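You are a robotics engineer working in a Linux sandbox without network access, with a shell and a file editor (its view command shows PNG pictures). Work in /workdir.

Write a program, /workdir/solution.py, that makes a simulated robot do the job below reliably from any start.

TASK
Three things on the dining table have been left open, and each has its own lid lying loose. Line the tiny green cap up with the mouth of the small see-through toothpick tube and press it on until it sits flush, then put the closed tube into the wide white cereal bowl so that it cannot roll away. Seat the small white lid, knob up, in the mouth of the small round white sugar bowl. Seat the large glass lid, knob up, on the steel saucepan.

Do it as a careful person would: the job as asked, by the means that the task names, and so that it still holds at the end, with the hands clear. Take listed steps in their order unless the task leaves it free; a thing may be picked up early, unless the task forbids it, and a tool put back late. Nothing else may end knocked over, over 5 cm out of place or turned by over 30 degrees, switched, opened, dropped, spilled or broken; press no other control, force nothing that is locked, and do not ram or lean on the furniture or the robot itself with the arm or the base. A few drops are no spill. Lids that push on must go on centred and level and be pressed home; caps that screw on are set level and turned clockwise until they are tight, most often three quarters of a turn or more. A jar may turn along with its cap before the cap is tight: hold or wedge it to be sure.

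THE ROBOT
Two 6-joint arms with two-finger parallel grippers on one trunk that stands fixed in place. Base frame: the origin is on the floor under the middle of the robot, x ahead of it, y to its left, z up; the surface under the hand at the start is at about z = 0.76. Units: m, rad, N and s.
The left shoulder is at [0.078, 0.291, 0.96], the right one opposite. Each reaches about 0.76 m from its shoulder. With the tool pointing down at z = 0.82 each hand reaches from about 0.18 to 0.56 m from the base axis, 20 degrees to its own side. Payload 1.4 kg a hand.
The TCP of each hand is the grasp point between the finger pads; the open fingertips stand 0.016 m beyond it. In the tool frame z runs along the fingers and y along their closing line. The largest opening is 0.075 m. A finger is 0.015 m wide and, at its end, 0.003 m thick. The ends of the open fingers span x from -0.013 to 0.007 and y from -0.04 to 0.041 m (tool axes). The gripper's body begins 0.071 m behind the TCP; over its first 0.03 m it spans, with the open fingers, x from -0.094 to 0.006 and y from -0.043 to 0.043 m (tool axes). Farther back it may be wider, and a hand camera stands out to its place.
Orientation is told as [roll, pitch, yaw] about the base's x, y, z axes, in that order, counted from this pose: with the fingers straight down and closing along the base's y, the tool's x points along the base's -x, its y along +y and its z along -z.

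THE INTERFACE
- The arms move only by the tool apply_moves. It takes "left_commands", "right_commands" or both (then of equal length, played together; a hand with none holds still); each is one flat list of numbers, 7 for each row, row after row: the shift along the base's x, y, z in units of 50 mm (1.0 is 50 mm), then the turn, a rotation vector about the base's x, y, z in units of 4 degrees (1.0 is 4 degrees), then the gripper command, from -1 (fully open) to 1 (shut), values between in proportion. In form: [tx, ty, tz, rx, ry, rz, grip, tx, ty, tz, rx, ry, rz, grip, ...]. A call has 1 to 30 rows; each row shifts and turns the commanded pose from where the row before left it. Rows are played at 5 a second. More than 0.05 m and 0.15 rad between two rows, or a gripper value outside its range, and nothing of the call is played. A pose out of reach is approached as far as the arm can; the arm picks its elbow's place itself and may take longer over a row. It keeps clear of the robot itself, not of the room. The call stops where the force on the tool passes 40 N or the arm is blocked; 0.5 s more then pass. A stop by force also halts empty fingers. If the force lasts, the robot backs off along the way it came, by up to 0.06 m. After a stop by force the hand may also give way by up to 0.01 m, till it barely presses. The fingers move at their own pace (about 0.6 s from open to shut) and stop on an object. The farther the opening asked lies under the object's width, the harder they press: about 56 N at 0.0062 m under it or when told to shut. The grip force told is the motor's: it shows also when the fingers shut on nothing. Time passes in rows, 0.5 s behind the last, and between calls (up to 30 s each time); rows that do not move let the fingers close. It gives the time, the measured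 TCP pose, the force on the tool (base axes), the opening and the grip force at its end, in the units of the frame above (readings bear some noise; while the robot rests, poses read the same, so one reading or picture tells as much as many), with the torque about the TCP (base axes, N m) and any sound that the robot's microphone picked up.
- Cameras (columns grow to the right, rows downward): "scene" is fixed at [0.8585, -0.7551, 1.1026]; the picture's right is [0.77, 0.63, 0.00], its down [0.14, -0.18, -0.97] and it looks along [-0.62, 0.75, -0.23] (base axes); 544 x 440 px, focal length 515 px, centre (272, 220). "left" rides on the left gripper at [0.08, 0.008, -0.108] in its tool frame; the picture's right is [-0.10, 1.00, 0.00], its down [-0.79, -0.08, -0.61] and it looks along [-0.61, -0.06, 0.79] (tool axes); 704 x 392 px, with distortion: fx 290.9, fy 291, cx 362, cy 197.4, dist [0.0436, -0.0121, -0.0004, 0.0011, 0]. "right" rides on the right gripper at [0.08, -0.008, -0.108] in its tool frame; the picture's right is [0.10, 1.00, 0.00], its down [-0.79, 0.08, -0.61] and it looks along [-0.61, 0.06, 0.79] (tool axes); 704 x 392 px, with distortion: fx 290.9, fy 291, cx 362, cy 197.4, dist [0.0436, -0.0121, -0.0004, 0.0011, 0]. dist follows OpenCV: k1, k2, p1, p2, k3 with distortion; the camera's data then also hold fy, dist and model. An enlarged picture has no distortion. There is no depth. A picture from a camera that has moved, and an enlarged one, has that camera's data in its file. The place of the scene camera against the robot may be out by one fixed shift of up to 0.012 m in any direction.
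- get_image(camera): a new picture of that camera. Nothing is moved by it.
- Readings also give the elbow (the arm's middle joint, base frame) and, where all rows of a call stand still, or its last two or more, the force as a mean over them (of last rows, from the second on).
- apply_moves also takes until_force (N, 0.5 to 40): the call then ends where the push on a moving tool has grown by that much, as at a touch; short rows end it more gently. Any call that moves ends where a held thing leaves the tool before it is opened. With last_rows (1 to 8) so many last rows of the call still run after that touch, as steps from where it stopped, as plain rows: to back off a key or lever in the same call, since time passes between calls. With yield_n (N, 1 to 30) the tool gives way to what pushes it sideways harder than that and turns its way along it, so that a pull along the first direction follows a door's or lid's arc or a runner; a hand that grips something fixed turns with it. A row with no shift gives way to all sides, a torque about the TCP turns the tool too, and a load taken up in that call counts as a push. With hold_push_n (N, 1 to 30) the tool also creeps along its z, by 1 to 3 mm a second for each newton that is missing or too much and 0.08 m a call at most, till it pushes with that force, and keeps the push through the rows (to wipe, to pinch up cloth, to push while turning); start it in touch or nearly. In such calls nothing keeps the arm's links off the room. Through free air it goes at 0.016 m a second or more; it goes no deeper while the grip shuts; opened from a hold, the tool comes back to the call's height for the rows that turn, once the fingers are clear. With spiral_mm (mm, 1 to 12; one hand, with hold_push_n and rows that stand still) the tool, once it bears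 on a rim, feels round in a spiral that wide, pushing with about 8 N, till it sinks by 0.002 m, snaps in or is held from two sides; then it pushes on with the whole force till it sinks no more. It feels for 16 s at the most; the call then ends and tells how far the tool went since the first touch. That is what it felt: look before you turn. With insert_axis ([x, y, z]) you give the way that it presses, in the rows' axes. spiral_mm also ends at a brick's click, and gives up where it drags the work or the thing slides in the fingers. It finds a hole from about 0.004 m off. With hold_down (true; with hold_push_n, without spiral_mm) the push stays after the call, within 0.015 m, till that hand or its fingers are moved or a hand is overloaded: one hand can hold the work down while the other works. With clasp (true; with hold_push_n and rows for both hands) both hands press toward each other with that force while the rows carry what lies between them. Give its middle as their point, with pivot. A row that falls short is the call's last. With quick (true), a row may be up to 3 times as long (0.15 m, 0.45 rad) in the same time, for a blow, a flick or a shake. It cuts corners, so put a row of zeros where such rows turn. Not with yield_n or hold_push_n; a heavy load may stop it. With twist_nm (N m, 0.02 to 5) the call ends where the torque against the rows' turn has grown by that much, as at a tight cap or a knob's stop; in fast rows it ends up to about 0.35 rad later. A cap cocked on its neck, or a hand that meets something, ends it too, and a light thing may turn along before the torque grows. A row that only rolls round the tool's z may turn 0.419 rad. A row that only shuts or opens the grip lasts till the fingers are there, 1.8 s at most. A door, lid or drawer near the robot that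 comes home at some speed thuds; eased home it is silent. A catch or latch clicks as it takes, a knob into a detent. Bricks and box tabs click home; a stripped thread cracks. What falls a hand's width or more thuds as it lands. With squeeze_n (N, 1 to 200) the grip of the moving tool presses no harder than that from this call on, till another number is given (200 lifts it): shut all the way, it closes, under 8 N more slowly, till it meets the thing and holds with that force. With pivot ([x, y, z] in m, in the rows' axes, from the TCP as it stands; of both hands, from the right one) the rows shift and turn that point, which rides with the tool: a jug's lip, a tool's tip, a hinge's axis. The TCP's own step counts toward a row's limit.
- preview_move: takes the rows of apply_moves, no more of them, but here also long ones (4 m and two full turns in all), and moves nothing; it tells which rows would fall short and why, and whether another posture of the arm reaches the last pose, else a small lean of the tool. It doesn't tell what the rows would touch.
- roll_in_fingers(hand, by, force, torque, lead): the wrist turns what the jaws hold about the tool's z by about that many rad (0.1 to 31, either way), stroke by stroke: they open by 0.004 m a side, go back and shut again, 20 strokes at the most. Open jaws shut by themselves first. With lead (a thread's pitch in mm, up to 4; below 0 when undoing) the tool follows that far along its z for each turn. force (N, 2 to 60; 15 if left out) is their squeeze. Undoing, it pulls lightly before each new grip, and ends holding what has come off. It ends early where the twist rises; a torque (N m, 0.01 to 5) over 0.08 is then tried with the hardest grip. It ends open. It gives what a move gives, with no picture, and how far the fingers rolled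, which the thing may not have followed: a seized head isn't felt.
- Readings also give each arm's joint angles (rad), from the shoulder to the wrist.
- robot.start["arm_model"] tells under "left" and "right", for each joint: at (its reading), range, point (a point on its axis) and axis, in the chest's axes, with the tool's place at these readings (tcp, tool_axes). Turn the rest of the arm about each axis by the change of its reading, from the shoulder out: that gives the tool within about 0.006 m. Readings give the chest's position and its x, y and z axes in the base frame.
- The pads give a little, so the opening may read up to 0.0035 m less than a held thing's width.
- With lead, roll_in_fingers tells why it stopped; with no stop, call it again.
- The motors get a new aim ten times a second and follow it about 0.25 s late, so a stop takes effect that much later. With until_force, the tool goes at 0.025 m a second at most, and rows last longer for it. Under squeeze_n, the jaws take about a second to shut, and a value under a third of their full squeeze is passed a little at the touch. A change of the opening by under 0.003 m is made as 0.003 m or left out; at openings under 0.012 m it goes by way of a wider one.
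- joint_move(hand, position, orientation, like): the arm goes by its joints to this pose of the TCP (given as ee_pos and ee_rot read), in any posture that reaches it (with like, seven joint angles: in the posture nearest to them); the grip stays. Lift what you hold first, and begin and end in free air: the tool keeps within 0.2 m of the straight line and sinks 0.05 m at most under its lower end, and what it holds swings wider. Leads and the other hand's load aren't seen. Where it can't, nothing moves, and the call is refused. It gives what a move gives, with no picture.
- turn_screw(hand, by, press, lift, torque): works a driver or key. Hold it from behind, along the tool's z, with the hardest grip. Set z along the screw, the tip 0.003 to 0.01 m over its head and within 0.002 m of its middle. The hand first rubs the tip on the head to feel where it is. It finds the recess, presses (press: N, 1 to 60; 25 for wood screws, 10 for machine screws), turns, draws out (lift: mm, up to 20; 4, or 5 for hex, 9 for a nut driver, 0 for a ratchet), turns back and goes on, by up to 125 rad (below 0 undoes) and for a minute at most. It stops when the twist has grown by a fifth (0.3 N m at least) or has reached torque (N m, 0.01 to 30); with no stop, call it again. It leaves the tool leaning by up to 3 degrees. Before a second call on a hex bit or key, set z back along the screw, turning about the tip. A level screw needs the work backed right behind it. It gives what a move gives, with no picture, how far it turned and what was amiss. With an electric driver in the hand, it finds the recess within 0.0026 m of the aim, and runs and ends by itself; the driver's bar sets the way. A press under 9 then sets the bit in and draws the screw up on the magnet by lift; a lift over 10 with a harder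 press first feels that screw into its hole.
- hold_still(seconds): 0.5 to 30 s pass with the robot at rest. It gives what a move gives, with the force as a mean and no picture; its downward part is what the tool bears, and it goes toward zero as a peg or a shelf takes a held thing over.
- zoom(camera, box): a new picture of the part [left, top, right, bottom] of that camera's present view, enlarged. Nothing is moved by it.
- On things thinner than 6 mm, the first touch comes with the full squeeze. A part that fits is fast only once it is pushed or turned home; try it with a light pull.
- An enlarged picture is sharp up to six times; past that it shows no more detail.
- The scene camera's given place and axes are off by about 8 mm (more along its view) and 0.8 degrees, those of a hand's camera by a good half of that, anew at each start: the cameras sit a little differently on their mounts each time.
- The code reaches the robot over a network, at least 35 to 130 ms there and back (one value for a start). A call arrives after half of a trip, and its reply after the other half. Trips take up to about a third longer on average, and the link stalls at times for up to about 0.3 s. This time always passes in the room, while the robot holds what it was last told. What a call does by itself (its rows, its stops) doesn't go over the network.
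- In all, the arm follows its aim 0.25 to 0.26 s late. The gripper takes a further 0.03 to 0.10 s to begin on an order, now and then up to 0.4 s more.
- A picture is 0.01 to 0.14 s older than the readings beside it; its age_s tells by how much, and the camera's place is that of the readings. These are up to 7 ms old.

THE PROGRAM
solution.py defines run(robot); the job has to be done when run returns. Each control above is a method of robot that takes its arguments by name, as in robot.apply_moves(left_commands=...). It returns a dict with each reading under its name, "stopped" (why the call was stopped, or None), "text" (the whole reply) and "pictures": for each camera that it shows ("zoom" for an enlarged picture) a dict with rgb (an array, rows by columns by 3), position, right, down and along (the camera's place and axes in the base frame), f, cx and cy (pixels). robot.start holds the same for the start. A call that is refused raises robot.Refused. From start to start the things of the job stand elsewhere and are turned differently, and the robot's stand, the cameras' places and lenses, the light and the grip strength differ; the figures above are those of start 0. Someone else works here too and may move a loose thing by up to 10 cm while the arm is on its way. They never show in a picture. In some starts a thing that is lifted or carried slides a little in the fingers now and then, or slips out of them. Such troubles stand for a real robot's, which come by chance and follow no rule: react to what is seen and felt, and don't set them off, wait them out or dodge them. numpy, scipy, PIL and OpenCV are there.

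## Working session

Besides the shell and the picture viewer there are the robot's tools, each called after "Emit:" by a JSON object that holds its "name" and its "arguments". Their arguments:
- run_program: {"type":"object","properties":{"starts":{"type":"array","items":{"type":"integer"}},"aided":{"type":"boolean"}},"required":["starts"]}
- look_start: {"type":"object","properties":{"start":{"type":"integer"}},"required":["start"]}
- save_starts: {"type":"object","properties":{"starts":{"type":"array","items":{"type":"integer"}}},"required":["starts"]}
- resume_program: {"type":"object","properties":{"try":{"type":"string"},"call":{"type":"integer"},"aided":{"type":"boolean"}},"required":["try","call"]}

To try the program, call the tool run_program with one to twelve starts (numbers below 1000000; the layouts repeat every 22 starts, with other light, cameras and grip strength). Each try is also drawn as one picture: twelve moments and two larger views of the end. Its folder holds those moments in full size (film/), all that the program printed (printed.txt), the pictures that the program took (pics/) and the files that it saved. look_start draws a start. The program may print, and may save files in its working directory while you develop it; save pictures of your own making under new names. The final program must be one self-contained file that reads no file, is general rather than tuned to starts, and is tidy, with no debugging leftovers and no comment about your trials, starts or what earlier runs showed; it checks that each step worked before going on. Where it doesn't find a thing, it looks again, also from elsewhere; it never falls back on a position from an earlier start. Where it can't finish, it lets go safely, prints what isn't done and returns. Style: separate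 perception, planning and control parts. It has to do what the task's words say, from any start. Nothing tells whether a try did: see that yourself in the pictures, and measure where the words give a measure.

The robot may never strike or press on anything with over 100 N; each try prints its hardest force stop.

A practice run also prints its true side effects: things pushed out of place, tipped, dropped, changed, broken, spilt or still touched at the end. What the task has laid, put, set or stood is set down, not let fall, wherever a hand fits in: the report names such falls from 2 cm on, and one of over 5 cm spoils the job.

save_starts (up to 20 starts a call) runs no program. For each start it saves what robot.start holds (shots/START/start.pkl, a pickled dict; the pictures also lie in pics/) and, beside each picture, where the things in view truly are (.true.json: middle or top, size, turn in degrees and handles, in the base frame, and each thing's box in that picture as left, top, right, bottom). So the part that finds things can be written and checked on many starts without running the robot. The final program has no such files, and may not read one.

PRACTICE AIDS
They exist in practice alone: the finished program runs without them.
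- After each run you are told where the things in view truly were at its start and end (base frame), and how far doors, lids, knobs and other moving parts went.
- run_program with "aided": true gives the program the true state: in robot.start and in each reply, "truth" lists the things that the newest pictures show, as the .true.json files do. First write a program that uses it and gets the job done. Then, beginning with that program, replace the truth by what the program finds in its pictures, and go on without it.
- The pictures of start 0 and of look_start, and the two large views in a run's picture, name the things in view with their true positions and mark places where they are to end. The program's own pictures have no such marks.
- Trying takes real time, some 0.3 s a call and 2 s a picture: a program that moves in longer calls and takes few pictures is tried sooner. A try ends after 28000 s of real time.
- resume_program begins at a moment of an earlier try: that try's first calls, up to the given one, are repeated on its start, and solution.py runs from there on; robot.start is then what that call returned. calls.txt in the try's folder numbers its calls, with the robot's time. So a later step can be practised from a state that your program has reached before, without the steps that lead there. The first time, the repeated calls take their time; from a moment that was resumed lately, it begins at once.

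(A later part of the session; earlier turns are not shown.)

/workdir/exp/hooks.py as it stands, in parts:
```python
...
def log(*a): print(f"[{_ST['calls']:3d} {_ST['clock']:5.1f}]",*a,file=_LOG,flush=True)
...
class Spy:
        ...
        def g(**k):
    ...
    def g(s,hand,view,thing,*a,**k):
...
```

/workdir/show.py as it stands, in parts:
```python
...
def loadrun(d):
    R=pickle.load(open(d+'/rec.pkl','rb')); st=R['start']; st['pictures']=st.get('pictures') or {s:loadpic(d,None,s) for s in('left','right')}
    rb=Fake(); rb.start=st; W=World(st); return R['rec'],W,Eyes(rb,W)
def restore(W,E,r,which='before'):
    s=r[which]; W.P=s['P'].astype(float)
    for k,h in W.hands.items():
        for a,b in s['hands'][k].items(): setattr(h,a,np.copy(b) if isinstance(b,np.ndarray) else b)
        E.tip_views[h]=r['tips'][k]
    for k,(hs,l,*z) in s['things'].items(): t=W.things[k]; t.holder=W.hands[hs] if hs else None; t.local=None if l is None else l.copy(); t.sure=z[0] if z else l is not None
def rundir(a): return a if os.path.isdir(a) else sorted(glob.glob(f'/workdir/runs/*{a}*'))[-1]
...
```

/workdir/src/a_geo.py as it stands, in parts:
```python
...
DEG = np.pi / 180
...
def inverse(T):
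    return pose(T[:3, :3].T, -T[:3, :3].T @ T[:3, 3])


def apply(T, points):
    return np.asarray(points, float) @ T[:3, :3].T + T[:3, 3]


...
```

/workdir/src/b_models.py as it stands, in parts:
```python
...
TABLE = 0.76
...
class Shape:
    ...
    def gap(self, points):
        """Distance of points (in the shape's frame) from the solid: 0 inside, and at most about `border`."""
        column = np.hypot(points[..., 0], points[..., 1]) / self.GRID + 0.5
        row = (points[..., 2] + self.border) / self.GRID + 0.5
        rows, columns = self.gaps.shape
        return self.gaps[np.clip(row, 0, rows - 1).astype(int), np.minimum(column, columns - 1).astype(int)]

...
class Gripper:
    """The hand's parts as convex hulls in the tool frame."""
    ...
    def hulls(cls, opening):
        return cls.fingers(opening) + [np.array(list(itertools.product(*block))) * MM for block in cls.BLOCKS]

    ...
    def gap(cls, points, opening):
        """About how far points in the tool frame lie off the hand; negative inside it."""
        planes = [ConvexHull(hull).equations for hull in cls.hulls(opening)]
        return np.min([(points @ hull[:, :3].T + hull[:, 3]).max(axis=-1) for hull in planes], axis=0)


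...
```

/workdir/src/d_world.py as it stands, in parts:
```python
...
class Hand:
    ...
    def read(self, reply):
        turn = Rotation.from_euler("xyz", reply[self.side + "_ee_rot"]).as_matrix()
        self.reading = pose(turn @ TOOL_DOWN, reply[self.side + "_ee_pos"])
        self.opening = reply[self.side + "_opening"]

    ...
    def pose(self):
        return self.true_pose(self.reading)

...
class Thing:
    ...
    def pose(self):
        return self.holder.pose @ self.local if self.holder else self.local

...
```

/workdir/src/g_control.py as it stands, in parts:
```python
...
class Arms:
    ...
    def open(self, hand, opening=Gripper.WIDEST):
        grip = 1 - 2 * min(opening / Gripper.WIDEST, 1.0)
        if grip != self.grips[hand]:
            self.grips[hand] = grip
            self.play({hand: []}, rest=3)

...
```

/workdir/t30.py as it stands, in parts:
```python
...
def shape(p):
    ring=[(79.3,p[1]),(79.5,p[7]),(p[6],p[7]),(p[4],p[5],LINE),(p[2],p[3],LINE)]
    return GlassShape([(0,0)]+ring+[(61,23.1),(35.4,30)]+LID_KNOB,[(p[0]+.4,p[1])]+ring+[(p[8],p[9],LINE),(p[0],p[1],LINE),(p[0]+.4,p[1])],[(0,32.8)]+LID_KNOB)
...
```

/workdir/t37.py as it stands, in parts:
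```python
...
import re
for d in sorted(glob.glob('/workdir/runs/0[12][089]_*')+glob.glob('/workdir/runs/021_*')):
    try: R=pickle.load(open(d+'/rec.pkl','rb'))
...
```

```bash
cd /workdir; ./lg 022_start27 . 175 50 90 | grep -v "bowl OK\|pan OK\|lid OK" | head -64
```

```text
[50 116.5] #52 propose l cap OK f1727 q[0.92] c1.00 at [496 -75 769] 1.4s
[50 116.5] #53 _accept l cap OK f1727 q[0.92] c1.00 at [496 -75 769] ax [0 0 -1] err [-4.8 6.6 -0.1]
[50 116.5] >> locate cap
[50 116.5] >> pick cap [left] [T[-4 0 -3]z[0.17 0 0.98],T[-5 0 -3]z[0.34 0 0.94],T[-7 0 -2]z[0.5 0 0.87],T[-9 0 -1]z[0.64 0 0.77]]
[50 116.5] >> locate cap
[51 128.1] mv l30 [452 -74 915] F[-6 12 -3] o75.0 
[52 131.2] mv l12 [459 -108 847] F[-2 3 2] o75.0 
[54 131.2] #55 track l cap OK f1755 q[0.88 0.88] c1.00 in [0.6 0.5 -0.3] 0.1 at [496 -75 769] ax [0 0 -1] err [-5 6.8 -0.1]
[54 131.2] >> close_in left cap T[6 0 1]z[-0.64 0 0.77] T[492 -77 774]z[0.59 0.25 -0.77]
[55 137.6] mv l3 [458 -108 842] F[-3 6 1] o44.0 
[56 139.2] mv l5 [471 -102 806] F[-2 3 1] o44.0 off [0.3 0.8 -0.9] 0.1
[57 139.2] #56 track l cap OK f1477 q[0.88 0.42] c1.00 in [-1.3 -1.3 -0.1] 0.1 at [496 -75 769] ax [0 0 -1] err [-4.9 6.8 -0.1]
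[58 141.0] mv l3 [482 -96 792] F[-5 9 2] o44.0 off [-0.4 1.5 -1.8] 0.6
[59 141.0] #57 track l cap OK f1369 q[0.87 0.86] c1.00 in [-0.3 -0.1 -0.2] 0.0 at [496 -75 769] ax [0 0 -1] err [-4.9 6.8 -0.1]
[60 142.8] mv l3 [489 -98 791] F[-4 6 4] o44.0 off [-0.5 -3.6 6 ] 0.4
[61 143.8] mv l2 [489 -98 791] F[-5 6 5] o44.0 off [-0.6 -4.1 5.6] 0.7
[62 144.9] mv l2 [489 -98 790] F[-4 2 5] o44.0 off [-0.6 -3.6 5.4] 0.6
[63 144.9] #58 track l cap OK f1355 q[0.91 0.4 ] c1.00 in [-1.3 -0.1 0.4] 0.1 at [496 -75 769] ax [0 0 -1] err [-5 7 -0.1]
[64 146.5] mv l2 [489 -98 790] F[0 -7 8] o44.0 off [-0.2 -4.6 5.5] 0.7
[65 147.5] mv l2 [489 -98 790] F[-5 1 8] o44.0 off [-0.4 -4 5.2] 0.9
[66 148.6] mv l2 [489 -97 789] F[-6 3 9] o44.0 off [-0.6 -3.5 4.5] 0.2
[67 149.6] mv l2 [490 -97 790] F[-1 -7 7] o43.7 off [-0.1 -3.3 5.3] 0.8
[67 149.6] !! TROUBLE in close_in the fingers didn't get round the cap
[67 149.6] >> stow_tube closed tube cereal bowl
[67 149.6] >> fetch_both
[67 149.6] >> locate tube cap
[67 149.6] >> locate cap
[67 149.6] >> pick cap [left] [T[-4 0 -3]z[0.17 0 0.98],T[-5 0 -3]z[0.34 0 0.94],T[-7 0 -2]z[0.5 0 0.87],T[-9 0 -1]z[0.64 0 0.77]]
[67 149.6] >> locate cap
[68 153.6] mv l3 [493 -102 794] F[-1 -7 6] o74.5 
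[69 158.3] mv l20 [458 -106 843] F[-1 3 2] o74.8 off [-0.9 0.5 -3.4] 0.3
[71 158.3] #60 track l cap OK f1729 q[0.89 0.89] c1.00 in [0.4 0.6 -0.3] 0.0 at [496 -75 769] ax [0 0 -1] err [-5.1 7 -0.1]
[71 158.3] >> close_in left cap T[6 0 1]z[-0.64 0 0.77] T[491 -77 774]z[0.59 0.25 -0.77]
[72 161.6] mv l3 [458 -105 841] F[-2 5 1] o45.1 
[73 163.3] mv l5 [470 -100 804] F[-3 5 2] o45.1 off [-0.9 2.7 -3.1] 0.6
[74 163.3] #61 track l cap OK f1445 q[0.89 0.45] c1.00 in [-1 -1.1 -0.3] 0.0 at [496 -75 769] ax [0 0 -1] err [-5.1 7 -0.1]
[75 165.0] mv l3 [483 -97 795] F[-4 7 2] o45.1 off [1 0.5 1.5] 0.3
[76 165.0] #62 track l cap OK f1397 q[0.92 0.92] c1.00 in [-0.5 -0.2 -0.2] 0.0 at [496 -75 769] ax [0 0 -1] err [-5.1 7.1 -0.1]
[77 166.8] mv l3 [488 -98 791] F[-5 6 5] o45.1 off [-1.2 -4.3 6.1] 0.6
[78 168.1] mv l3 [488 -99 790] F[-2 -4 6] o45.1 off [-1.3 -4.4 5.5] 0.6
[79 169.1] mv l2 [488 -98 790] F[-1 -5 7] o45.1 off [-1.3 -3.8 5.3] 0.5
[80 169.1] #63 track l cap OK f1355 q[0.94 0.94] c1.00 in [-1 -0.3 0.4] 0.1 at [496 -75 769] ax [0 0 -1] err [-5.1 7.2 -0.1]
[81 170.8] mv l2 [488 -97 790] F[-4 -2 9] o45.1 off [-1.2 -4 5 ] 0.5
[82 171.8] mv l2 [489 -97 789] F[-4 -4 9] o45.1 off [-1 -3.3 4.1] 0.7
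[83 172.9] mv l2 [489 -97 788] F[-8 3 10] o45.1 off [-0.7 -3.1 3.8] 0.6
[84 174.0] mv l2 [489 -97 788] F[-6 -1 11] o45.1 off [-0.7 -3.1 3.2] 0.4
[84 174.0] !! TROUBLE in close_in the fingers didn't get round the cap
[84 174.0] >> stow_tube closed tube cereal bowl
[84 174.0] >> fetch_both
[84 174.0] >> locate tube cap
[84 174.0] >> locate cap
[84 174.0] >> pick cap [left] [T[-4 0 -3]z[0.17 0 0.98],T[-5 0 -3]z[0.34 0 0.94],T[-7 0 -2]z[0.5 0 0.87],T[-9 0 -1]z[0.64 0 0.77]]
[84 174.0] >> locate cap
[85 178.3] mv l3 [494 -105 793] F[-3 -5 10] o74.8 
[86 183.0] mv l20 [457 -105 842] F[0 1 2] o75.0 off [-1.8 1.3 -4.6] 0.4
[88 183.0] #65 track l cap OK f1739 q[0.88 0.88] c1.00 in [0.5 0.7 -0.4] 0.0 at [496 -75 769] ax [0 0 -1] err [-5.2 7.3 -0.1]
[88 183.0] >> close_in left cap T[6 0 1]z[-0.64 0 0.77] T[491 -77 774]z[0.59 0.25 -0.77]
[89 186.3] mv l3 [457 -104 839] F[-1 1 1] o43.7 
[90 187.8] mv l4 [470 -101 802] F[-2 3 1] o43.7 off [-0.6 1.7 -5.4] 0.2
```

```bash
cd /workdir && n=$(./lg 022_start33 "force on the tool" 20 | head -1 | tr -d '[' | awk '{print $1}'); echo $n; ./lg 022_start33 . 200 $((n-22)) $((n+6)) | grep -v "bowl OK\|pan OK\|lid OK" | head -64
```

```text
57
[35 85.9] #41 track r tube OK f1085 q[0.68 0.68] c0.56 in [0.2 0 -0.3] 0.1 at [557 3 814] ax [1 0.02 0 ] err [-9.9 7.2 1.7] 1.2s
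[35 85.9] >> line_up
[35 85.9] == meeting tube cap -> [T[520 -44 812]z[0 0.77 -0.64],T[508 54 843]z[0.71 -0.58 -0.41]] 
[36 94.4] mv r29 [529 -49 819] F[0 1 3] o19.7 off [1.7 -1.1 1.4] 0.0
[37 101.1] mv l30 [515 50 853] F[-1 1 2] o21.4 off [-0.4 0.8 -1.9] 0.6
[38 101.1] #42 track r tube OK f890 q[0.72 0.72] c0.56 in [0 0 -0] 0.1 at [521 -24 811] ax [0.01 0.94 0.34] err [-10.4 5.5 3.2]
[38 101.1] #43 track r cap OK f890 q[0.79 0.79] c0.45 in [-7.6 1.4 0.1] 2.5 at [520 52 837] ax [-0.44 0.77 0.46] err [-13.8 2.7 2.1]
[39 101.1] #44 track l cap MISS f499 q[0.79 0.57] c0.67 
[39 101.1] #45 track l tube OK f499 q[0.74 0.74] c0.75 in [-0.8 -4.5 -0.7] 2.2 at [518 -27 809] ax [-0.01 0.95 0.3 ] err [-13.1 3.3 1 ]
[40 105.2] mv l4 [504 25 843] F[0 0 3] o21.4 off [1.2 0.1 -0.6] 0.2
[40 105.2] ** DROP cap [510.4 27.5 828 ]
[41 109.8] mv l10 [504 25 843] F[0 0 2] o0.3 
[41 109.8] !! TROUBLE in line_up the cap slipped out of the fingers
[41 109.8] >> stow_tube closed tube cereal bowl
[41 109.8] >> fetch_both
[41 109.8] >> locate tube cap
[41 109.8] >> look_at cap 0.2600 tube cap
[41 109.8] == viewpoint left [0.51 0.027 0.771] -> T[457 18 889]z[0.33 -0.1 -0.94] 
[42 111.9] mv l3 [504 25 843] F[0 0 2] o75.1 
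[43 115.8] mv r15 [524 -210 814] F[5 0 -2] o19.7 off [-0.6 0.8 -1.1] 0.4
[44 120.5] mv l20 [461 7 900] F[0 0 2] o75.1 off [0.5 -3.7 -0.2] 0.3
[46 120.5] #50 propose l cap OK f1758 q[0.92] c1.00 at [548 -11 769] 1.5s
[46 120.5] #51 _accept l cap OK f1758 q[0.92] c1.00 at [548 -11 769] ax [0 0 -1] err [-10.8 4.7 -0.1]
[46 120.5] >> locate cap
[46 120.5] >> pick cap [left] [T[-4 0 -3]z[0.17 0 0.98],T[-5 0 -3]z[0.34 0 0.94],T[-7 0 -2]z[0.5 0 0.87],T[-9 0 -1]z[0.64 0 0.77]]
[46 120.5] >> locate cap
[47 134.7] mv l18 [555 17 849] F[3 -1 1] o75.1 off [-1.2 -1.6 -0.2] 0.4
[49 134.7] #55 track l cap OK f1729 q[0.88 0.88] c1.00 in [-0.7 0.1 0 ] 0.1 at [551 -12 769] ax [0 0 -1] err [-8.1 3.6 -0.2]
[49 134.7] >> close_in left cap T[6 0 1]z[-0.64 0 0.77] T[549 -6 774]z[-0.08 -0.64 -0.77]
[50 143.4] mv l3 [554 18 846] F[-5 1 0] o44.9 
[51 144.8] mv l4 [563 6 816] F[-12 3 1] o44.9 off [3.1 -0.3 6 ] 0.9
[52 144.8] #56 track l cap OK f1533 q[0.88 0.33] c1.00 in [0.9 -4 -0.3] 0.1 at [551 -13 769] ax [0 0 -1] err [-8.2 3.2 -0.2]
[53 146.8] mv l4 [557 -9 800] F[-5 2 1] o44.9 off [0.5 -0.5 3.8] 0.8
[54 146.8] #57 track l cap OK f1422 q[0.92 0.92] c1.00 in [-0.2 -0.6 -0.1] 0.0 at [551 -13 769] ax [0 0 -1] err [-8.1 3.1 -0.2]
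[55 148.6] mv l3 [555 -18 784] F[-10 2 1] o44.9 off [-0.9 -1.4 -3.1] 0.2
[56 150.0] mv l4 [560 -16 793] F[7 -2 -2] o44.9 off [4 -0.1 5.5] 0.9
[57 151.5] mv l4 [557 -16 784] F[11 -2 -1] o44.9 stopped in row 4 (left hand): the force on the tool passed its limit at 40 N (the readings are from after the stop); the commanded pose is now the meas
[58 153.1] hold_still {'seconds': 1.0} ['stops so far: 1, the hardest at 40 N']
[58 153.1] !! TROUBLE in close_in stopped in row 4 (left hand): the force on the tool passed its limit at 40 N (the readings are from after the stop); the commanded pose is now the measured one
[58 153.1] >> stow_tube closed tube cereal bowl
[58 153.1] >> fetch_both
[58 153.1] >> locate tube cap
[58 153.1] >> locate cap
[58 153.1] >> pick cap [left] [T[-4 0 -3]z[0.17 0 0.98],T[-5 0 -3]z[0.34 0 0.94],T[-7 0 -2]z[0.5 0 0.87],T[-9 0 -1]z[0.64 0 0.77]]
[58 153.1] >> locate cap
[59 157.9] mv l3 [558 -17 786] F[3 -1 0] o75.1 ['stops so far: 1, the hardest at 40 N']
[60 164.6] mv l30 [492 19 923] F[-1 1 0] o75.1 ['stops so far: 1, the hardest at 40 N']
[61 168.8] mv l18 [522 -34 848] F[-4 6 0] o75.1 ['stops so far: 1, the hardest at 40 N']
[63 168.8] #59 track l cap OK f1756 q[0.97 0.21] c1.00 in [5.7 -0.8 -2.4] 0.3 at [551 -13 769] ax [0 0 -1] err [-7.9 2.6 -0.2]
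[63 168.8] >> close_in left cap T[4 0 0]z[-0.5 0 0.87] T[548 -15 775]z[0.43 0.25 -0.87]
```

```bash
cd /workdir && n=$(./lg 022_start36 "DROP" 20 | head -1 | tr -d '[' | awk '{print $1}'); ./lg 022_start36 . 210 $((n-1)) $((n+60)) | grep -v "bowl OK\|pan OK\|lid OK\| track " | head -90
```

```text
[61 117.9] preview_move ['every row is in reach']
[62 122.7] mv l9 [404 39 807] F[4 5 1] o21.6 r9 [385 2 816] F[0 -5 -2] o19.7 
[62 122.7] ** DROP tube [392.9 11.5 803.6]
[63 130.4] mv r10 [400 24 840] F[0 0 -2] o22.1 
[64 130.4] preview_move ['every row is in reach']
[65 132.9] mv l9 [394 31 805] F[5 1 1] o21.6 r9 [399 25 841] F[-2 -2 -3] o21.1 
[66 132.9] preview_move ['every row is in reach']
[67 135.4] mv l9 [393 30 805] F[3 5 4] o21.6 r9 [398 27 842] F[-5 -5 -5] o20.9 
[68 135.4] preview_move ['every row is in reach']
[69 137.8] mv l9 [393 30 805] F[3 8 5] o21.6 r9 [398 27 843] F[-5 -8 -6] o20.6 
[70 137.8] preview_move ['every row is in reach']
[71 140.8] mv l9 [393 30 804] F[6 10 5] o21.6 r9 [396 25 839] F[-4 -10 -6] o19.0 stopped in row 9 (right hand): the arm was blocked (hand on the other arm); the commanded pose is now the measured one ['stops so
[72 142.4] hold_still {'seconds': 1.0} ['stops so far: 1']
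[73 144.6] mv l8 [394 34 803] F[1 -5 0] o21.6 r8 [397 24 837] F[1 5 0] o18.5 ['stops so far: 1']
[73 144.6] == press_together left right -> None 
[74 146.8] mv l6 [394 54 818] F[2 -11 -5] o21.6 ['stops so far: 1'] off [-9.4 -15.7 -2.8] 2.2
[74 146.8] !! TROUBLE in press_home the cap won't go home
[74 146.8] >> stow_tube closed tube cereal bowl
[74 146.8] >> fetch_both
[74 146.8] >> locate tube cap
[74 146.8] >> line_up
[74 146.8] == meeting tube cap -> [T[376 6 843]z[0.25 0.91 -0.34],T[422 83 895]z[0.25 -0.72 -0.65]] 
[75 151.7] mv l17 [380 130 883] F[3 -38 5] o21.6 stopped in row 17 (left hand): the force on the tool passed its limit at 42 N (the readings are from after the stop) (hand on the other arm); the commanded pose 
[76 153.3] hold_still {'seconds': 1.0} ['stops so far: 2, the hardest at 42 N']
[76 153.3] !! TROUBLE in line_up stopped in row 17 (left hand): the force on the tool passed its limit at 42 N (the readings are from after the stop) (hand on the other arm); the commanded pose is now the measu
[76 153.3] >> stow_tube closed tube cereal bowl
[76 153.3] >> fetch_both
[76 153.3] >> locate tube cap
[76 153.3] >> line_up
[76 153.3] == meeting tube cap -> [T[376 6 843]z[0.25 0.91 -0.34],T[422 83 895]z[0.25 -0.72 -0.65]] 
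[77 157.8] mv l15 [364 162 898] F[2 -20 2] o21.6 ['stops so far: 2, the hardest at 42 N']
[78 163.0] mv r23 [347 136 943] F[5 24 -4] o8.2 ['stops so far: 2, the hardest at 42 N']
[79 168.9] mv l26 [421 93 885] F[0 1 -2] o21.6 ['stops so far: 2, the hardest at 42 N'] off [-4 2.9 -4.5] 2.1
[79 168.9] !! TROUBLE in line_up the tube slipped out of the fingers
[79 168.9] >> stow_tube closed tube cereal bowl
[79 168.9] >> fetch_both
[79 168.9] >> locate tube cap
[79 168.9] >> look_at tube 0.2600 tube cap
[79 168.9] == viewpoint right [0.38 0.121 0.771] -> T[364 73 896]z[-0.02 0.17 -0.98] 
[80 171.0] mv r3 [354 113 937] F[0 0 0] o74.6 ['stops so far: 2, the hardest at 42 N']
[81 174.8] mv l15 [428 261 883] F[4 0 -1] o21.6 ['stops so far: 2, the hardest at 42 N'] off [0.7 4.2 -2.4] 3.1
[82 178.5] mv r24 [393 248 1008] F[-5 -6 -1] o74.6 ['right hand out of reach, approached as far as the arm can: row 15 (row 15: the arm is stretched; short by 0.009 m and 0.07 rad)', 'stops so far: 2, the harde
[84 178.5] #65 propose r tube OK f1762 q[0.43] c0.56 at [539 541 771] 1.6s
[85 178.5] #66 propose r tube OK f1733 q[0.41] c1.00 at [692 594 771] 1.3s
[86 178.5] #67 propose r tube MISS f1660 q[0.23 0.22] c0.94 1.6s
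[87 178.5] #68 propose r tube MISS f1665 q[0.24 0.24] c1.00 1.9s
[88 189.4] mv r16 [386 -186 1032] F[4 1 2] o74.6 ['stops so far: 2, the hardest at 42 N'] off [-0.4 0.3 -11.6] 1.4
[90 189.4] #72 propose r tube MISS f1752 q[0.35 0.34] c1.00 1.1s
[91 189.4] #73 propose r tube MISS f1752 q[0.35 0.34] c0.56 1.1s
[92 189.4] #74 propose r tube MISS f1725 q[0.37 0.36] c1.00 1.1s
[93 189.4] #75 propose r tube MISS f1763 q[0.35 0.29] c1.00 1.1s
[94 189.4] #76 propose r tube MISS f1752 q[0.5 0.5] c0.15 1.1s
[95 199.6] mv r15 [299 -271 988] F[4 1 1] o74.6 ['stops so far: 2, the hardest at 42 N'] off [-0.6 -1.1 -11.1] 1.4
[97 199.6] #81 propose r tube OK f1750 q[0.4] c0.79 at [851 538 771] 1.4s
[98 199.6] #82 propose r tube OK f1503 q[0.49] c0.54 at [368 -254 771] 2.0s
[99 199.6] #83 propose r tube MISS f1727 q[0.25 0.24] c1.00 1.1s
[100 199.6] #84 propose r tube MISS f1788 q[0.32 0.32] c1.00 1.2s
[101 199.6] #85 propose r tube OK f1448 q[0.4] c0.66 at [358 -216 771] 2.3s
[102 212.2] mv r15 [472 -96 994] F[-7 -4 -3] o74.6 ['stops so far: 2, the hardest at 42 N'] off [-1.8 0.7 -9.9] 1.7
[104 212.2] #90 propose r tube MISS f1539 q[0.35 0.3 ] c0.47 1.7s
[105 212.2] #91 propose r tube MISS f1761 q[0.62 0.51] c0.39 
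[106 212.2] #92 propose r tube MISS f1520 q[0.34 0.34] c1.00 1.8s
[107 212.2] #93 propose r tube MISS f1757 q[0.33 0.32] c1.00 1.0s
[108 212.2] #94 propose r tube MISS f1788 q[0.34 0.32] c0.92 1.1s
[109 223.5] mv r15 [427 -318 1032] F[6 0 3] o74.6 ['stops so far: 2, the hardest at 42 N'] off [-3.1 1.3 -11.5] 1.9
[111 223.5] #97 propose r tube OK f1725 q[0.42] c0.79 at [792 -84 771] 1.3s
[112 223.5] #98 propose r tube MISS f1761 q[0.31 0.31] c1.00 
[113 223.5] #99 propose r tube MISS f1761 q[0.34 0.33] c1.00 
[114 223.5] #100 propose r tube MISS f1723 q[0.31 0.29] c1.00 
[115 223.5] #101 propose r tube MISS f1743 q[0.34 0.32] c1.00 1.1s
[116 233.2] mv r15 [302 -106 993] F[1 0 1] o74.6 ['stops so far: 2, the hardest at 42 N'] off [-1.4 -1.3 -8.1] 0.8
[118 233.2] #105 propose r tube OK f1757 q[0.37] c0.83 at [732 -95 771] 1.2s
[119 233.2] #106 propose r tube OK f1656 q[0.39] c0.97 at [239 275 771] 1.6s
[120 233.2] #107 propose r tube OK f1277 q[0.37] c0.57 at [355 -262 771] 2.0s
[121 233.2] #108 propose r tube MISS f1765 q[0.33 0.33] c0.88 2.2s
[122 233.2] #109 propose r tube MISS f1777 q[0.32 0.31] c1.00 1.1s
```

```bash
cd /workdir && sed -i "s#glob.glob('/workdir/runs/0\[12\]\[089\]_\*')+glob.glob('/workdir/runs/021_\*')#glob.glob('/workdir/runs/'+sys.argv[1]+'_*')#" t37.py && python3 t37.py 022; ./lg 022_start37 "saucepan|TROUBLE|DROP" 150 | grep -v ">>" | awk 'NR%3==0 || /TROUBLE|MISS|DROP/' | head -40
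```

```text
22:29  36mm 5.2d 89mm 17.8d 6/9 7/8 14/15B 17/24B 1/5BS 2/4
22:33  86mm 16.8d 72mm 16.9d 6/13 8/8 13/16S 2/3
22:34  39mm 5.5d 64mm 15.6d 6/7 8/9 6/8 9/10 12/13 6/5
22:34  40mm 5.6d 67mm 16.2d 6/7 8/9 13/15S 2/3
22:36  33mm 5.0d 82mm 18.0d 6/5 5/4 7/9 10/11 13/12B 5/5
22:37  36mm 5.2d 69mm 16.3d 7/7 8/9 14/16S 1/1
22:38  35mm 5.4d 83mm 16.5d 6/6 8/9 13/12S 3/4
22:39  37mm 5.3d 70mm 16.5d 6/9 8/8 13/14S 4/1
[0 0.0] #8 track r saucepan OK f291 q[0.77 0.47] c0.41 in [15 -12.7 -6.1] 3.2 at [585 149 805] err [5 19.3 -3.9]
[11 38.6] #28 track l saucepan OK f291 q[0.68 0.52] c0.41 in [-2.5 1 0.1] 0.2 at [590 138 805] err [10.5 8.3 -3.7]
[28 61.0] ** DROP cap [454.1 82.9 812.9]
[29 66.0] !! TROUBLE in pick the cap slipped out of the fingers
[32 71.8] #37 track l saucepan OK f291 q[0.76] c0.73 in [-1.6 -0.3 -0.8] 0.0 at [590 138 806] err [10.1 8.2 -3.5]
[49 92.9] !! TROUBLE in close_in the fingers didn't get round the cap
[52 99.7] #49 track l saucepan MISS f291 q[0.7 0.69] c0.27 2.2s
[182 305.4] #125 track l saucepan OK f291 q[0.89 0.89] c0.38 in [6.1 -1.4 -1.7] 0.1 at [598 142 806] err [3.1 4.7 -3.4]
[187 316.0] #132 track l saucepan OK f459 q[0.8] c0.33 in [0 -0.6 -0.1] 0.0 at [598 142 806] err [3 5.2 -3.4]
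[204 346.0] #145 track r saucepan OK f291 q[0.73 0.72] c0.47 in [1.2 1.3 -5.1] 0.5 at [600 141 806] err [5.4 4.3 -3.4]
```

```bash
cd /workdir && ./lg 022_start37 . 190 30 56 | grep -v "bowl OK\|lid OK" | head -60; ./lg 022_start29 . 330 58 72 | grep -v " track \|preview"
```

```text
[30 67.9] mv l3 [442 80 823] F[0 0 -1] o75.0 
[31 71.8] mv l16 [422 90 901] F[-7 5 -2] o75.0 off [-1 -0.2 2 ] 0.3
[32 71.8] #37 track l saucepan OK f291 q[0.76] c0.73 in [-1.6 -0.3 -0.8] 0.0 at [590 138 806] err [10.1 8.2 -3.5]
[33 71.8] #39 propose l cap OK f1735 q[0.89] c1.00 at [454 83 769] 1.5s
[33 71.8] #40 _accept l cap OK f1735 q[0.89] c1.00 at [454 82 769] ax [0 0 1] err [9.8 6.5 -0.1]
[33 71.8] >> locate cap
[33 71.8] >> pick cap [left] 
[33 71.8] >> locate cap
[34 78.7] mv l17 [421 76 852] F[-1 1 2] o75.0 off [-2.4 0.3 2.8] 0.1
[35 78.7] #42 track l saucepan OK f291 q[0.71 0.71] c0.59 in [-0.3 -0.3 -0.2] 0.1 at [590 139 806] err [10 8.6 -3.5]
[36 78.7] #44 track l cap OK f1606 q[0.91 0.91] c1.00 in [0.1 -0.1 0.3] 0.1 at [454 83 769] ax [0 0 1] err [9.7 6.8 -0.2]
[36 78.7] >> close_in left cap T[2 0 19]z[-0.34 0 -0.94] T[450 82 778]z[0.34 0 -0.94]
[37 81.9] mv l3 [419 76 849] F[0 1 1] o43.8 
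[38 83.4] mv l5 [430 76 807] F[0 -1 2] o43.8 off [-0.8 -0.1 1.2] 0.4
[39 83.4] #45 track l cap OK f1388 q[0.89 0.42] c1.00 in [1.6 -0.1 0.5] 0.1 at [454 83 769] ax [0 0 1] err [9.7 6.9 -0.2]
[40 85.0] mv l3 [436 78 788] F[-5 2 1] o43.8 off [-1.1 1.3 -0.8] 0.2
[41 85.0] #46 track l cap OK f1280 q[0.79 0.79] c1.00 in [0.2 0.2 0.4] 0.0 at [454 83 769] ax [0 0 1] err [9.8 7 -0.2]
[42 86.6] mv l3 [441 76 782] F[-6 2 3] o43.8 off [0 -1 5.2] 0.2
[43 87.5] mv l2 [442 76 782] F[-3 0 6] o43.8 off [1 -1.2 4.8] 0.4
[44 88.5] mv l2 [444 75 781] F[-2 -1 7] o43.8 off [2.9 -1.6 4.1] 1.1
[45 88.5] #47 track l cap OK f1186 q[0.81 0.81] c1.00 in [0.4 -0.9 0.3] 0.0 at [454 83 769] ax [0 0 1] err [9.7 7 -0.2]
[46 90.1] mv l3 [444 76 781] F[-3 -1 9] o43.7 off [2.9 -1.3 4.5] 0.9
[47 91.0] mv l2 [444 76 780] F[-6 0 10] o43.7 off [2.7 -1 4.1] 0.8
[48 92.0] mv l2 [444 76 780] F[-7 -1 11] o43.7 off [2.6 -0.9 3.9] 0.8
[49 92.9] mv l2 [444 76 780] F[-4 -2 13] o43.7 off [2.8 -0.9 3.8] 0.7
[49 92.9] !! TROUBLE in close_in the fingers didn't get round the cap
[49 92.9] >> stow_tube closed tube cereal bowl
[49 92.9] >> fetch_both
[49 92.9] >> locate tube cap
[49 92.9] >> locate cap
[49 92.9] >> pick cap [left] 
[49 92.9] >> locate cap
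[50 95.1] mv l3 [446 75 777] F[-3 -3 11] o74.5 
[51 99.7] mv l20 [434 96 848] F[0 0 2] o74.7 off [1.4 -0.1 -2.7] 0.1
[52 99.7] #49 track l saucepan MISS f291 q[0.7 0.69] c0.27 2.2s
[53 99.7] #50 track l cap OK f1569 q[0.84 0.84] c1.00 in [-0.9 0.2 0.2] 0.1 at [454 83 769] ax [0 0 1] err [9.6 6.9 -0.2]
[53 99.7] >> close_in left cap T[2 0 20]z[-0.34 0 -0.94] T[451 87 780]z[0.17 -0.3 -0.94]
[54 104.5] mv l3 [434 97 846] F[-1 0 1] o45.0 
[55 106.0] mv l5 [434 90 806] F[0 1 2] o45.0 off [-1.6 0 -1.4] 0.4
[56 106.0] #51 track l cap OK f1391 q[0.84 0.35] c1.00 in [-1.9 0.6 0.5] 0.1 at [454 83 769] ax [0 0 1] err [9.6 6.8 -0.2]
[58 102.0] mv l2 [476 101 828] F[-3 0 1] o21.5 off [0.1 0 -0.2] 0.3
[60 102.0] == rim -> [-5.331 -1.49 5.928] 
[61 104.7] mv l2 [475 102 824] F[-2 0 0] o21.5 off [-1.8 0.4 -2.9] 0.5
[62 105.9] mv l3 [477 103 828] F[0 -1 -3] o21.5 off [0.2 1.4 1 ] 0.3
[64 105.9] == rim -> [-4.495 -1.198 7.66 ] 
[64 105.9] >> hook
[65 110.2] mv l10 [481 95 821] F[-5 0 3] o21.5 off [-0.9 0.9 -0.4] 0.3
[67 110.2] == rim -> [-0.448 -0.392 -0.972] 
[67 110.2] >> slide_on
[68 118.3] mv l30 [490 90 817] F[-3 2 3] o21.5 off [1.2 5 3.7] 0.9
[69 119.3] mv l2 [491 84 816] F[-1 2 2] o21.5 
[71 119.3] == rim -> [0.367 -0.25 -14.824] 
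[71 119.3] >> press_home
```

```bash
cd /workdir && cat > t39.py <<'E'
# last moves before each grip
import glob,re,sys
for f in sorted(sum((glob.glob(f'/workdir/runs/{r}_*/log.txt') for r in sys.argv[2:]),[])):
    L=open(f).read().split('\n')
    for i,l in enumerate(L):
        m=re.search(r'>> close_in (\w)\w+ ([a-z ]+?) T',l)
        if m and m.group(2)==sys.argv[1]:
            seq=[]
            for x in L[i+1:]:
                if 'squeeze_n' in x or 'TROUBLE' in x: break
                k=re.search(r'mv .*F\[(.*?)\].*off \[(.*?)\]',x)
                if k: seq.append(f"{float(k.group(2).split()[2]):.0f}({k.group(1).split()[2]})")
            print(f.split('/')[-2][1:].replace('_start',':'),m.group(1),' '.join(seq[2:]),'FAIL' if 'TROUBLE' in x else '',end=' | ')
E
python3 t39.py cap 019 020 021 022; echo; echo; python3 t39.py tube 019 020 021 022; echo; ./lg 022_start37 . 190 12 28 | grep -v "bowl OK\|lid OK" | head -40
```

```text
19:1 l 2(1) -1(1) -1(1) -0(-1)  | 19:13 l 1(1)  | 19:15 l 2(1) -1(1) -2(0) -1(-2) 1(-2)  | 19:16 l 0(1) 0(1) -0(2)  | 19:17 l -0(0) -1(-2) 1(-2) -0(2) -2(-1) -3(-2) 0(-2)  | 19:18 l 3(1) 2(1) -2(0) -2(0) 0(1)  | 19:19 l 2(0) -0(-1) -2(-1) 2(-2) -1(2)  | 19:2 l -0(1)  | 19:20 l 2(1) -0(1)  | 19:21 l 1(1) -0(1) -0(1)  | 20:13 l 1(1)  | 20:19 l 1(1) -1(-1) 1(-2)  | 20:22 l -0(2)  | 20:22 l 2(1) -1(2)  | 20:23 l 2(1) -0(1)  | 20:24 l 2(1) -0(-2) 0(-2)  | 20:24 l 2(2) 2(3) 1(4) 1(4) 1(3) 1(4) 1(4)  | 20:25 l 1(0) 0(1) 1(-1) -0(0)  | 20:26 l 2(1) -0(2) -0(-2) -1(0) -0(1)  | 20:27 l 2(1) -0(1) -1(1)  | 20:27 l 3(2) 3(4) 3(4) 3(5) 3(6) 2(6) 2(6)  | 20:27 l 3(3) 3(4) 2(4) 2(6) 2(6) 2(8) 2(8)  | 20:27 l 2(4) 2(3) 2(4) 2(5) 2(6) 2(6) 2(7)  | 20:27 l 3(3) 3(4) 2(5) 2(4) 2(5) 2(6) 2(7)  | 20:27 l 3(2) 2(4) 2(4) 2(6) 2(6) 2(7) 2(6)  | 20:27 l 3(4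) 2(5) 2(4) 2(5) 2(6) 2(7) 2(7)  | 20:27 l 3(3) 2(3) 2(5) 2(6) 2(7) 2(7) 2(7)  | 20:27 r 3(4) 3(5) 2(7) 2(8) 2(10) 2(9) 2(10)  | 20:28 l 1(0) -1(2)  | 20:29 l 1(1) -0(0) -1(-2) 2(-1) 2(-1) -1(-1) -0(-2)  | 21:13 l 2(0) -1(1)  | 21:27 l 2(2) 1(0) -0(0) -0(-2)  | 21:28 l 0(1) 0(-2) -0(-1)  | 21:29 l 1(1) 2(-1) -1(-1) -0(1)  | 21:30 l 1(1) -1(-1) -2(0) -0(1) 1(1) -1(1) -1(-1)  | 21:31 l 1(0) 0(1) 0(-2) -0(-1)  | 21:32 l -0(1)  | 21:35 l 1(-1) 1(0) -1(-2) -1(0) -1(1)  | 22:27 l 2(1) 0(1) -1(2)  | 22:27 l 6(4) 6(5) 5(5) 6(8) 5(8) 4(9) 5(7) FAIL | 22:27 l 6(5) 6(6) 5(7) 5(9) 4(9) 4(10) 3(11) FAIL | 22:27 l 5(5) 5(5) 5(7) 6(9) 4(11) 3(11) 4(12) FAIL | 22:27 l 6(4) 5(5) 5(6) 5(9) 5(10) 5(11) 4(10) FAIL | 22:27 l 6(4) 6(5) 5(6) 5(8) 4(8) 4(10) 4(10) FAIL | 22:27 l 6(5) 5(7) 4(9) 4(10) 4(10) 4(12) 4(12) FAIL | 22:29 l 0(0) -1(-2) -0(0) 0(1) 1(-2) -1(-1) 0(0)  | 22:33 l 4(1) -6(1) -0(-2)  | 22:33 l -3(1) 6(-2) -3(-1) FAIL | 22:33 l -3(2) -0(-1) -0(0)  | 22:33 l 3(1) -2(1) -2(1) -2(2) -2(-1) -1(-1) -1(-1)  | 22:34 l 3(1) -1(1) -1(1)  | 22:36 l 1(1) -0(1) 1(-2) -0(-2)  | 22:37 l -0(0) -0(-1) -0(-2) 0(0) 1(0) 1(2)  | 22:37 l 5(3) 5(6) 4(7) 4(9) 4(10) 4(11) 4(13) FAIL | 22:37 l 0(0) 0(1)  | 22:38 l -0(0) -0(-2)  | 22:39 l 1(2) 1(1)  | 

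19:1 r 1(0) 1(1) 1(0) 0(0)  | 19:13 r 2(2) 2(3) 2(3) 2(4) 2(6) 2(5) 1(6)  | 19:15 r 0(1) 0(1) -0(-2) -1(-2) -0(-3)  | 19:16 r 1(1) -0(-2)  | 19:17 r -0(1) 1(-1) 0(0) 0(-2) 1(2)  | 19:18 r -0(2)  | 19:19 r  FAIL | 19:19 r -0(1) -0(1) -1(-1) FAIL | 19:19 r -1(0) -1(-1) -1(-1) FAIL | 19:19 r 2(2) -1(-1) -1(0) FAIL | 19:19 r 1(2) 4(-2) -2(3) FAIL | 19:2 r 3(1) 1(2) 1(2) 1(1)  | 19:20 r 1(0) 0(1)  | 19:21 r 0(1)  | 20:13 r 1(3) 1(3) 1(1) 0(3) 0(4)  | 20:19 r -0(1) -1(3) 0(-2) 1(2) 0(0)  | 20:22 r 2(1) -0(3)  | 20:23 r -0(1) 0(-1)  | 20:23 r 2(1) -1(1) -0(-1)  | 20:24 r 2(1) -1(3) -1(1)  | 20:25 r 0(2)  | 20:25 r 2(0) 0(1) 3(-1) 4(2) -0(1)  | 20:26 r 2(1) 0(-1) 0(-2)  | 20:27 r 1(2)  | 20:28 r 1(1) 1(3) 1(2) 1(0)  | 20:29 r 3(1) 1(2) -0(1)  | 21:13 r -0(2)  | 21:27 r 1(1) 1(1) -0(1)  | 21:28 r 0(1) 0(-2) 0(-2) 1(1) 0(1)  | 21:28 r -1(3)  | 21:29 r 0(2) 3(-1) -0(2)  | 21:30 r 0(1)  | 21:31 r 2(1) -0(0) 0(-1)  | 21:31 r -0(0) 2(-1) 2(-2) -4(1) 0(-2)  | 21:32 r 1(0) 1(-2) 1(-2)  | 21:35 r 0(2) 0(-2) 1(2) -0(1)  | 22:27 r 1(1)  | 22:29 r 1(1) 1(-1) 1(0) 0(-2)  | 22:33 r 1(0)  | 22:34 r 2(1) 2(1) -0(2)  | 22:36 r 4(2) 0(2)  | 22:37 r 2(2) 0(2) -0(2)  | 22:38 r 2(2) -0(-1)  | 22:39 r 0(1)  | 
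[12 38.6] #31 track l cap OK f1593 q[0.87 0.87] c1.00 in [0 -0.3 0.3] 0.1 at [460 -3 769] ax [0 0 1] err [10 6.8 -0.2]
[12 38.6] >> close_in left cap T[2 0 19]z[-0.34 0 -0.94] T[457 0 778]z[0.27 -0.21 -0.94]
[13 42.9] mv l3 [433 6 844] F[-1 1 0] o44.0 
[14 44.4] mv l5 [436 -2 807] F[0 1 2] o44.0 off [-0.8 -0.3 1 ] 0.1
[15 44.4] #32 track l cap OK f1397 q[0.85 0.85] c1.00 in [-0.2 0.2 0.3] 0.1 at [460 -3 769] ax [0 0 1] err [10.1 6.7 -0.3]
[16 46.0] mv l3 [440 -4 785] F[-6 5 1] o44.0 off [-1.7 1.3 -3.9] 0.8
[17 46.0] #33 track l cap OK f1292 q[0.86 0.86] c1.00 in [1.4 0.4 0.4] 0.1 at [460 -4 769] ax [0 0 1] err [10.4 6.5 -0.3]
[18 47.6] mv l3 [448 -9 777] F[-4 3 0] o44.0 off [0.9 -1.5 -0.2] 0.2
[19 48.5] mv l2 [449 -10 777] F[4 -4 -1] o44.0 off [2.5 -2.5 -0.1] 0.7
[20 49.5] mv l2 [446 -7 777] F[3 -2 -2] o44.0 off [-0.5 0.4 -0.2] 0.1
[21 49.5] #34 track l cap OK f1211 q[0.84 0.84] c1.00 in [1.2 0.6 0.1] 0.1 at [461 -4 769] ax [0 0 1] err [10.6 6.3 -0.3]
[22 50.8] mv l2 [446 -6 778] F[0 -1 0] o44.0 off [-1.2 0.9 0.1] 0.4
[23 51.8] mv l2 [449 -8 779] F[-2 1 0] o44.0 off [1.7 -0.9 1.1] 0.5
[24 52.8] mv l2 [448 -6 778] F[-5 2 2] o44.0 off [0.6 0.4 0.7] 0.1
[25 54.7] mv l3 [448 -6 778] F[-5 3 0] o21.5 {'squeeze_n': 35} 
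[26 56.7] mv l7 [442 0 822] F[0 -1 -2] o21.3 off [-0.3 1.1 -2.9] 0.4
[27 56.7] #35 track l cap OK f1209 q[0.85 0.84] c0.50 in [0 -0.8 0.3] 0.9 at [455 2 812] ax [0.01 0.01 1 ] err [10.7 6.4 -0.1]
[27 56.7] >> locate tube
[27 56.7] >> pick tube [right] 
[27 56.7] >> locate tube
[28 61.0] mv l15 [442 78 823] F[5 -3 -1] o21.3 off [-0.8 0 1 ] 0.3
[28 61.0] ** DROP cap [454.1 82.9 812.9]
```

```bash
cd /workdir && ls runs/022_start37/film; python3 show.py 022_start37 42 47 49 125 s=0.8 && echo ok
```

```text
00_0s.png
01_29s.png
02_53s.png
03_72s.png
04_90s.png
05_108s.png
06_145s.png
07_172s.png
08_204s.png
09_243s.png
10_305s.png
11_348s.png
ok
```

```bash
cd /workdir && python3 - <<'E'
import cv2,numpy as np
a=cv2.imread('v/a.png'); f=[cv2.imread(f'runs/022_start37/film/{n}.png') for n in('04_90s','05_108s')]
b=np.hstack(f); b=cv2.resize(b,None,fx=a.shape[1]/b.shape[1],fy=a.shape[1]/b.shape[1])
cv2.imwrite('v/b.png',np.vstack([a,b]))
E
```

```text
(no output)
```

View /workdir/v/b.png

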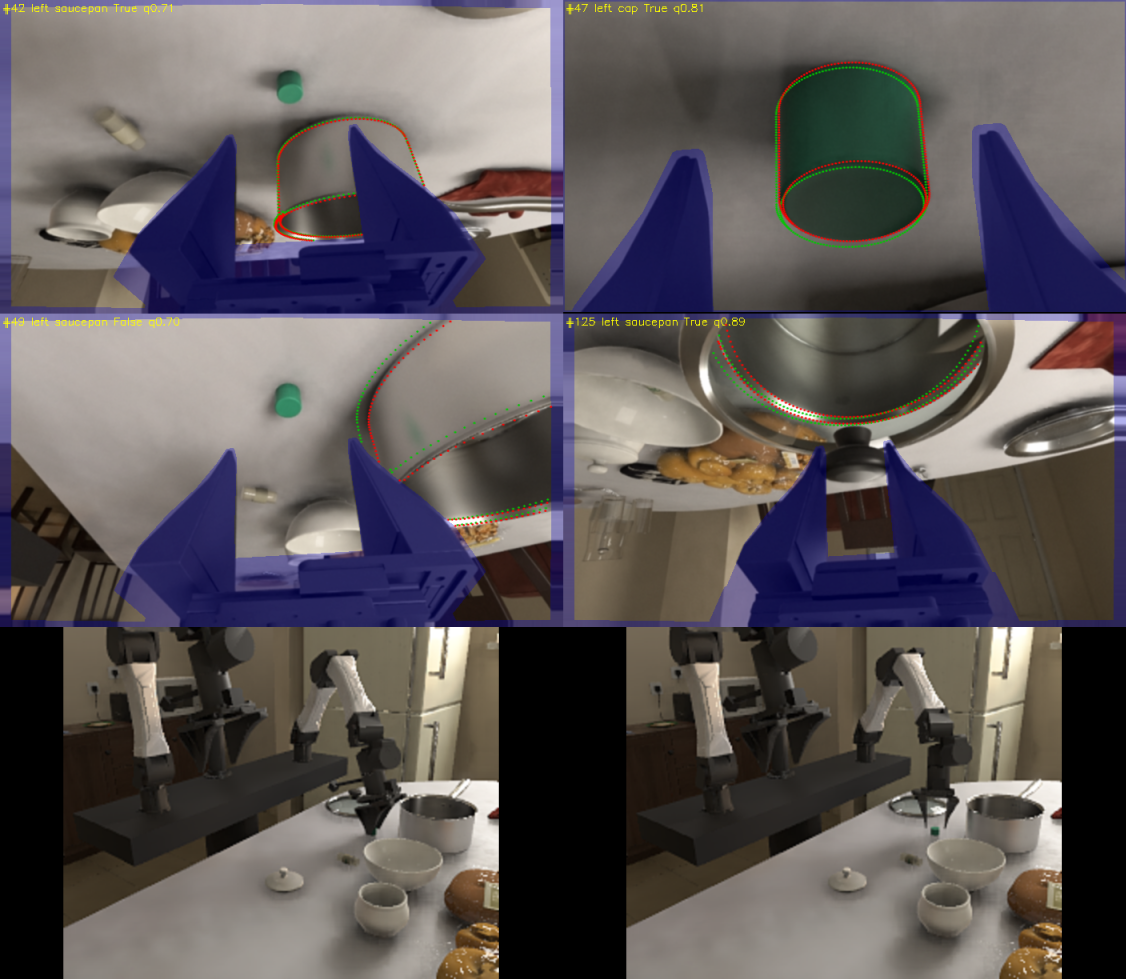

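```bash
cd /workdir && cat > t40.py <<'E'
exec(open('/workdir/show.py').read().split("if __name__")[0])
d=rundir('022_start37'); rec,W,E=loadrun(d); restore(W,E,rec[47],'after'); h=W.hands['left']; pan=W.things['saucepan']
a=np.arange(0,360,3)*DEG; rim=np.c_[0.0887*np.cos(a),0.0887*np.sin(a),np.full(len(a),0.0897)]
P=apply(inverse(h.pose)@pan.pose,rim); g=Gripper.gap(P,h.opening)
for k in np.argsort(g)[:12]: print((P[k]*1000).round(),round(g[k]*1000,1))
print(h.opening)
for run,i in (('022_start27',58),('020_start27',None)):
    d=rundir(run); rec,W,E=loadrun(d)
    if i is None: i=[k for k,r in enumerate(rec) if r['thing']=='cap' and r['kind']=='track' and r['after']['hands']['left']['reading'][2,3]<0.795][-3]
    restore(W,E,rec[i],'after'); h=W.hands['left']; print(run,i,'down in tool',(-h.pose[2,:3]).round(2),'tcp over table',((h.pose[2,3]-TABLE)*1000).round(1),'model low',((apply(h.pose,np.vstack(Gripper.hulls(h.opening)))[:,2].min()-TABLE)*1000).round(1))
E
python3 t40.py
```

```text
[-69.  53. -45.] 10.7
[-70.  48. -45.] 11.0
[-70.  44. -44.] 11.4
[-69.  58. -45.] 11.7
[-71.  39. -44.] 12.1
[-72.  35. -44.] 12.9
[-73.  30. -43.] 13.9
[-75.  26. -43.] 15.1
[-69.  62. -45.] 16.3
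[-76.  21. -42.] 16.5
[-78.  17. -41.] 18.1
[-80.  13. -41.] 19.8
0.0438
022_start27 58 down in tool [-0.64 -0.01  0.77] tcp over table 20.3 model low 6.6
020_start27 117 down in tool [-0.5   0.    0.87] tcp over table 18.1 model low 3.1
```

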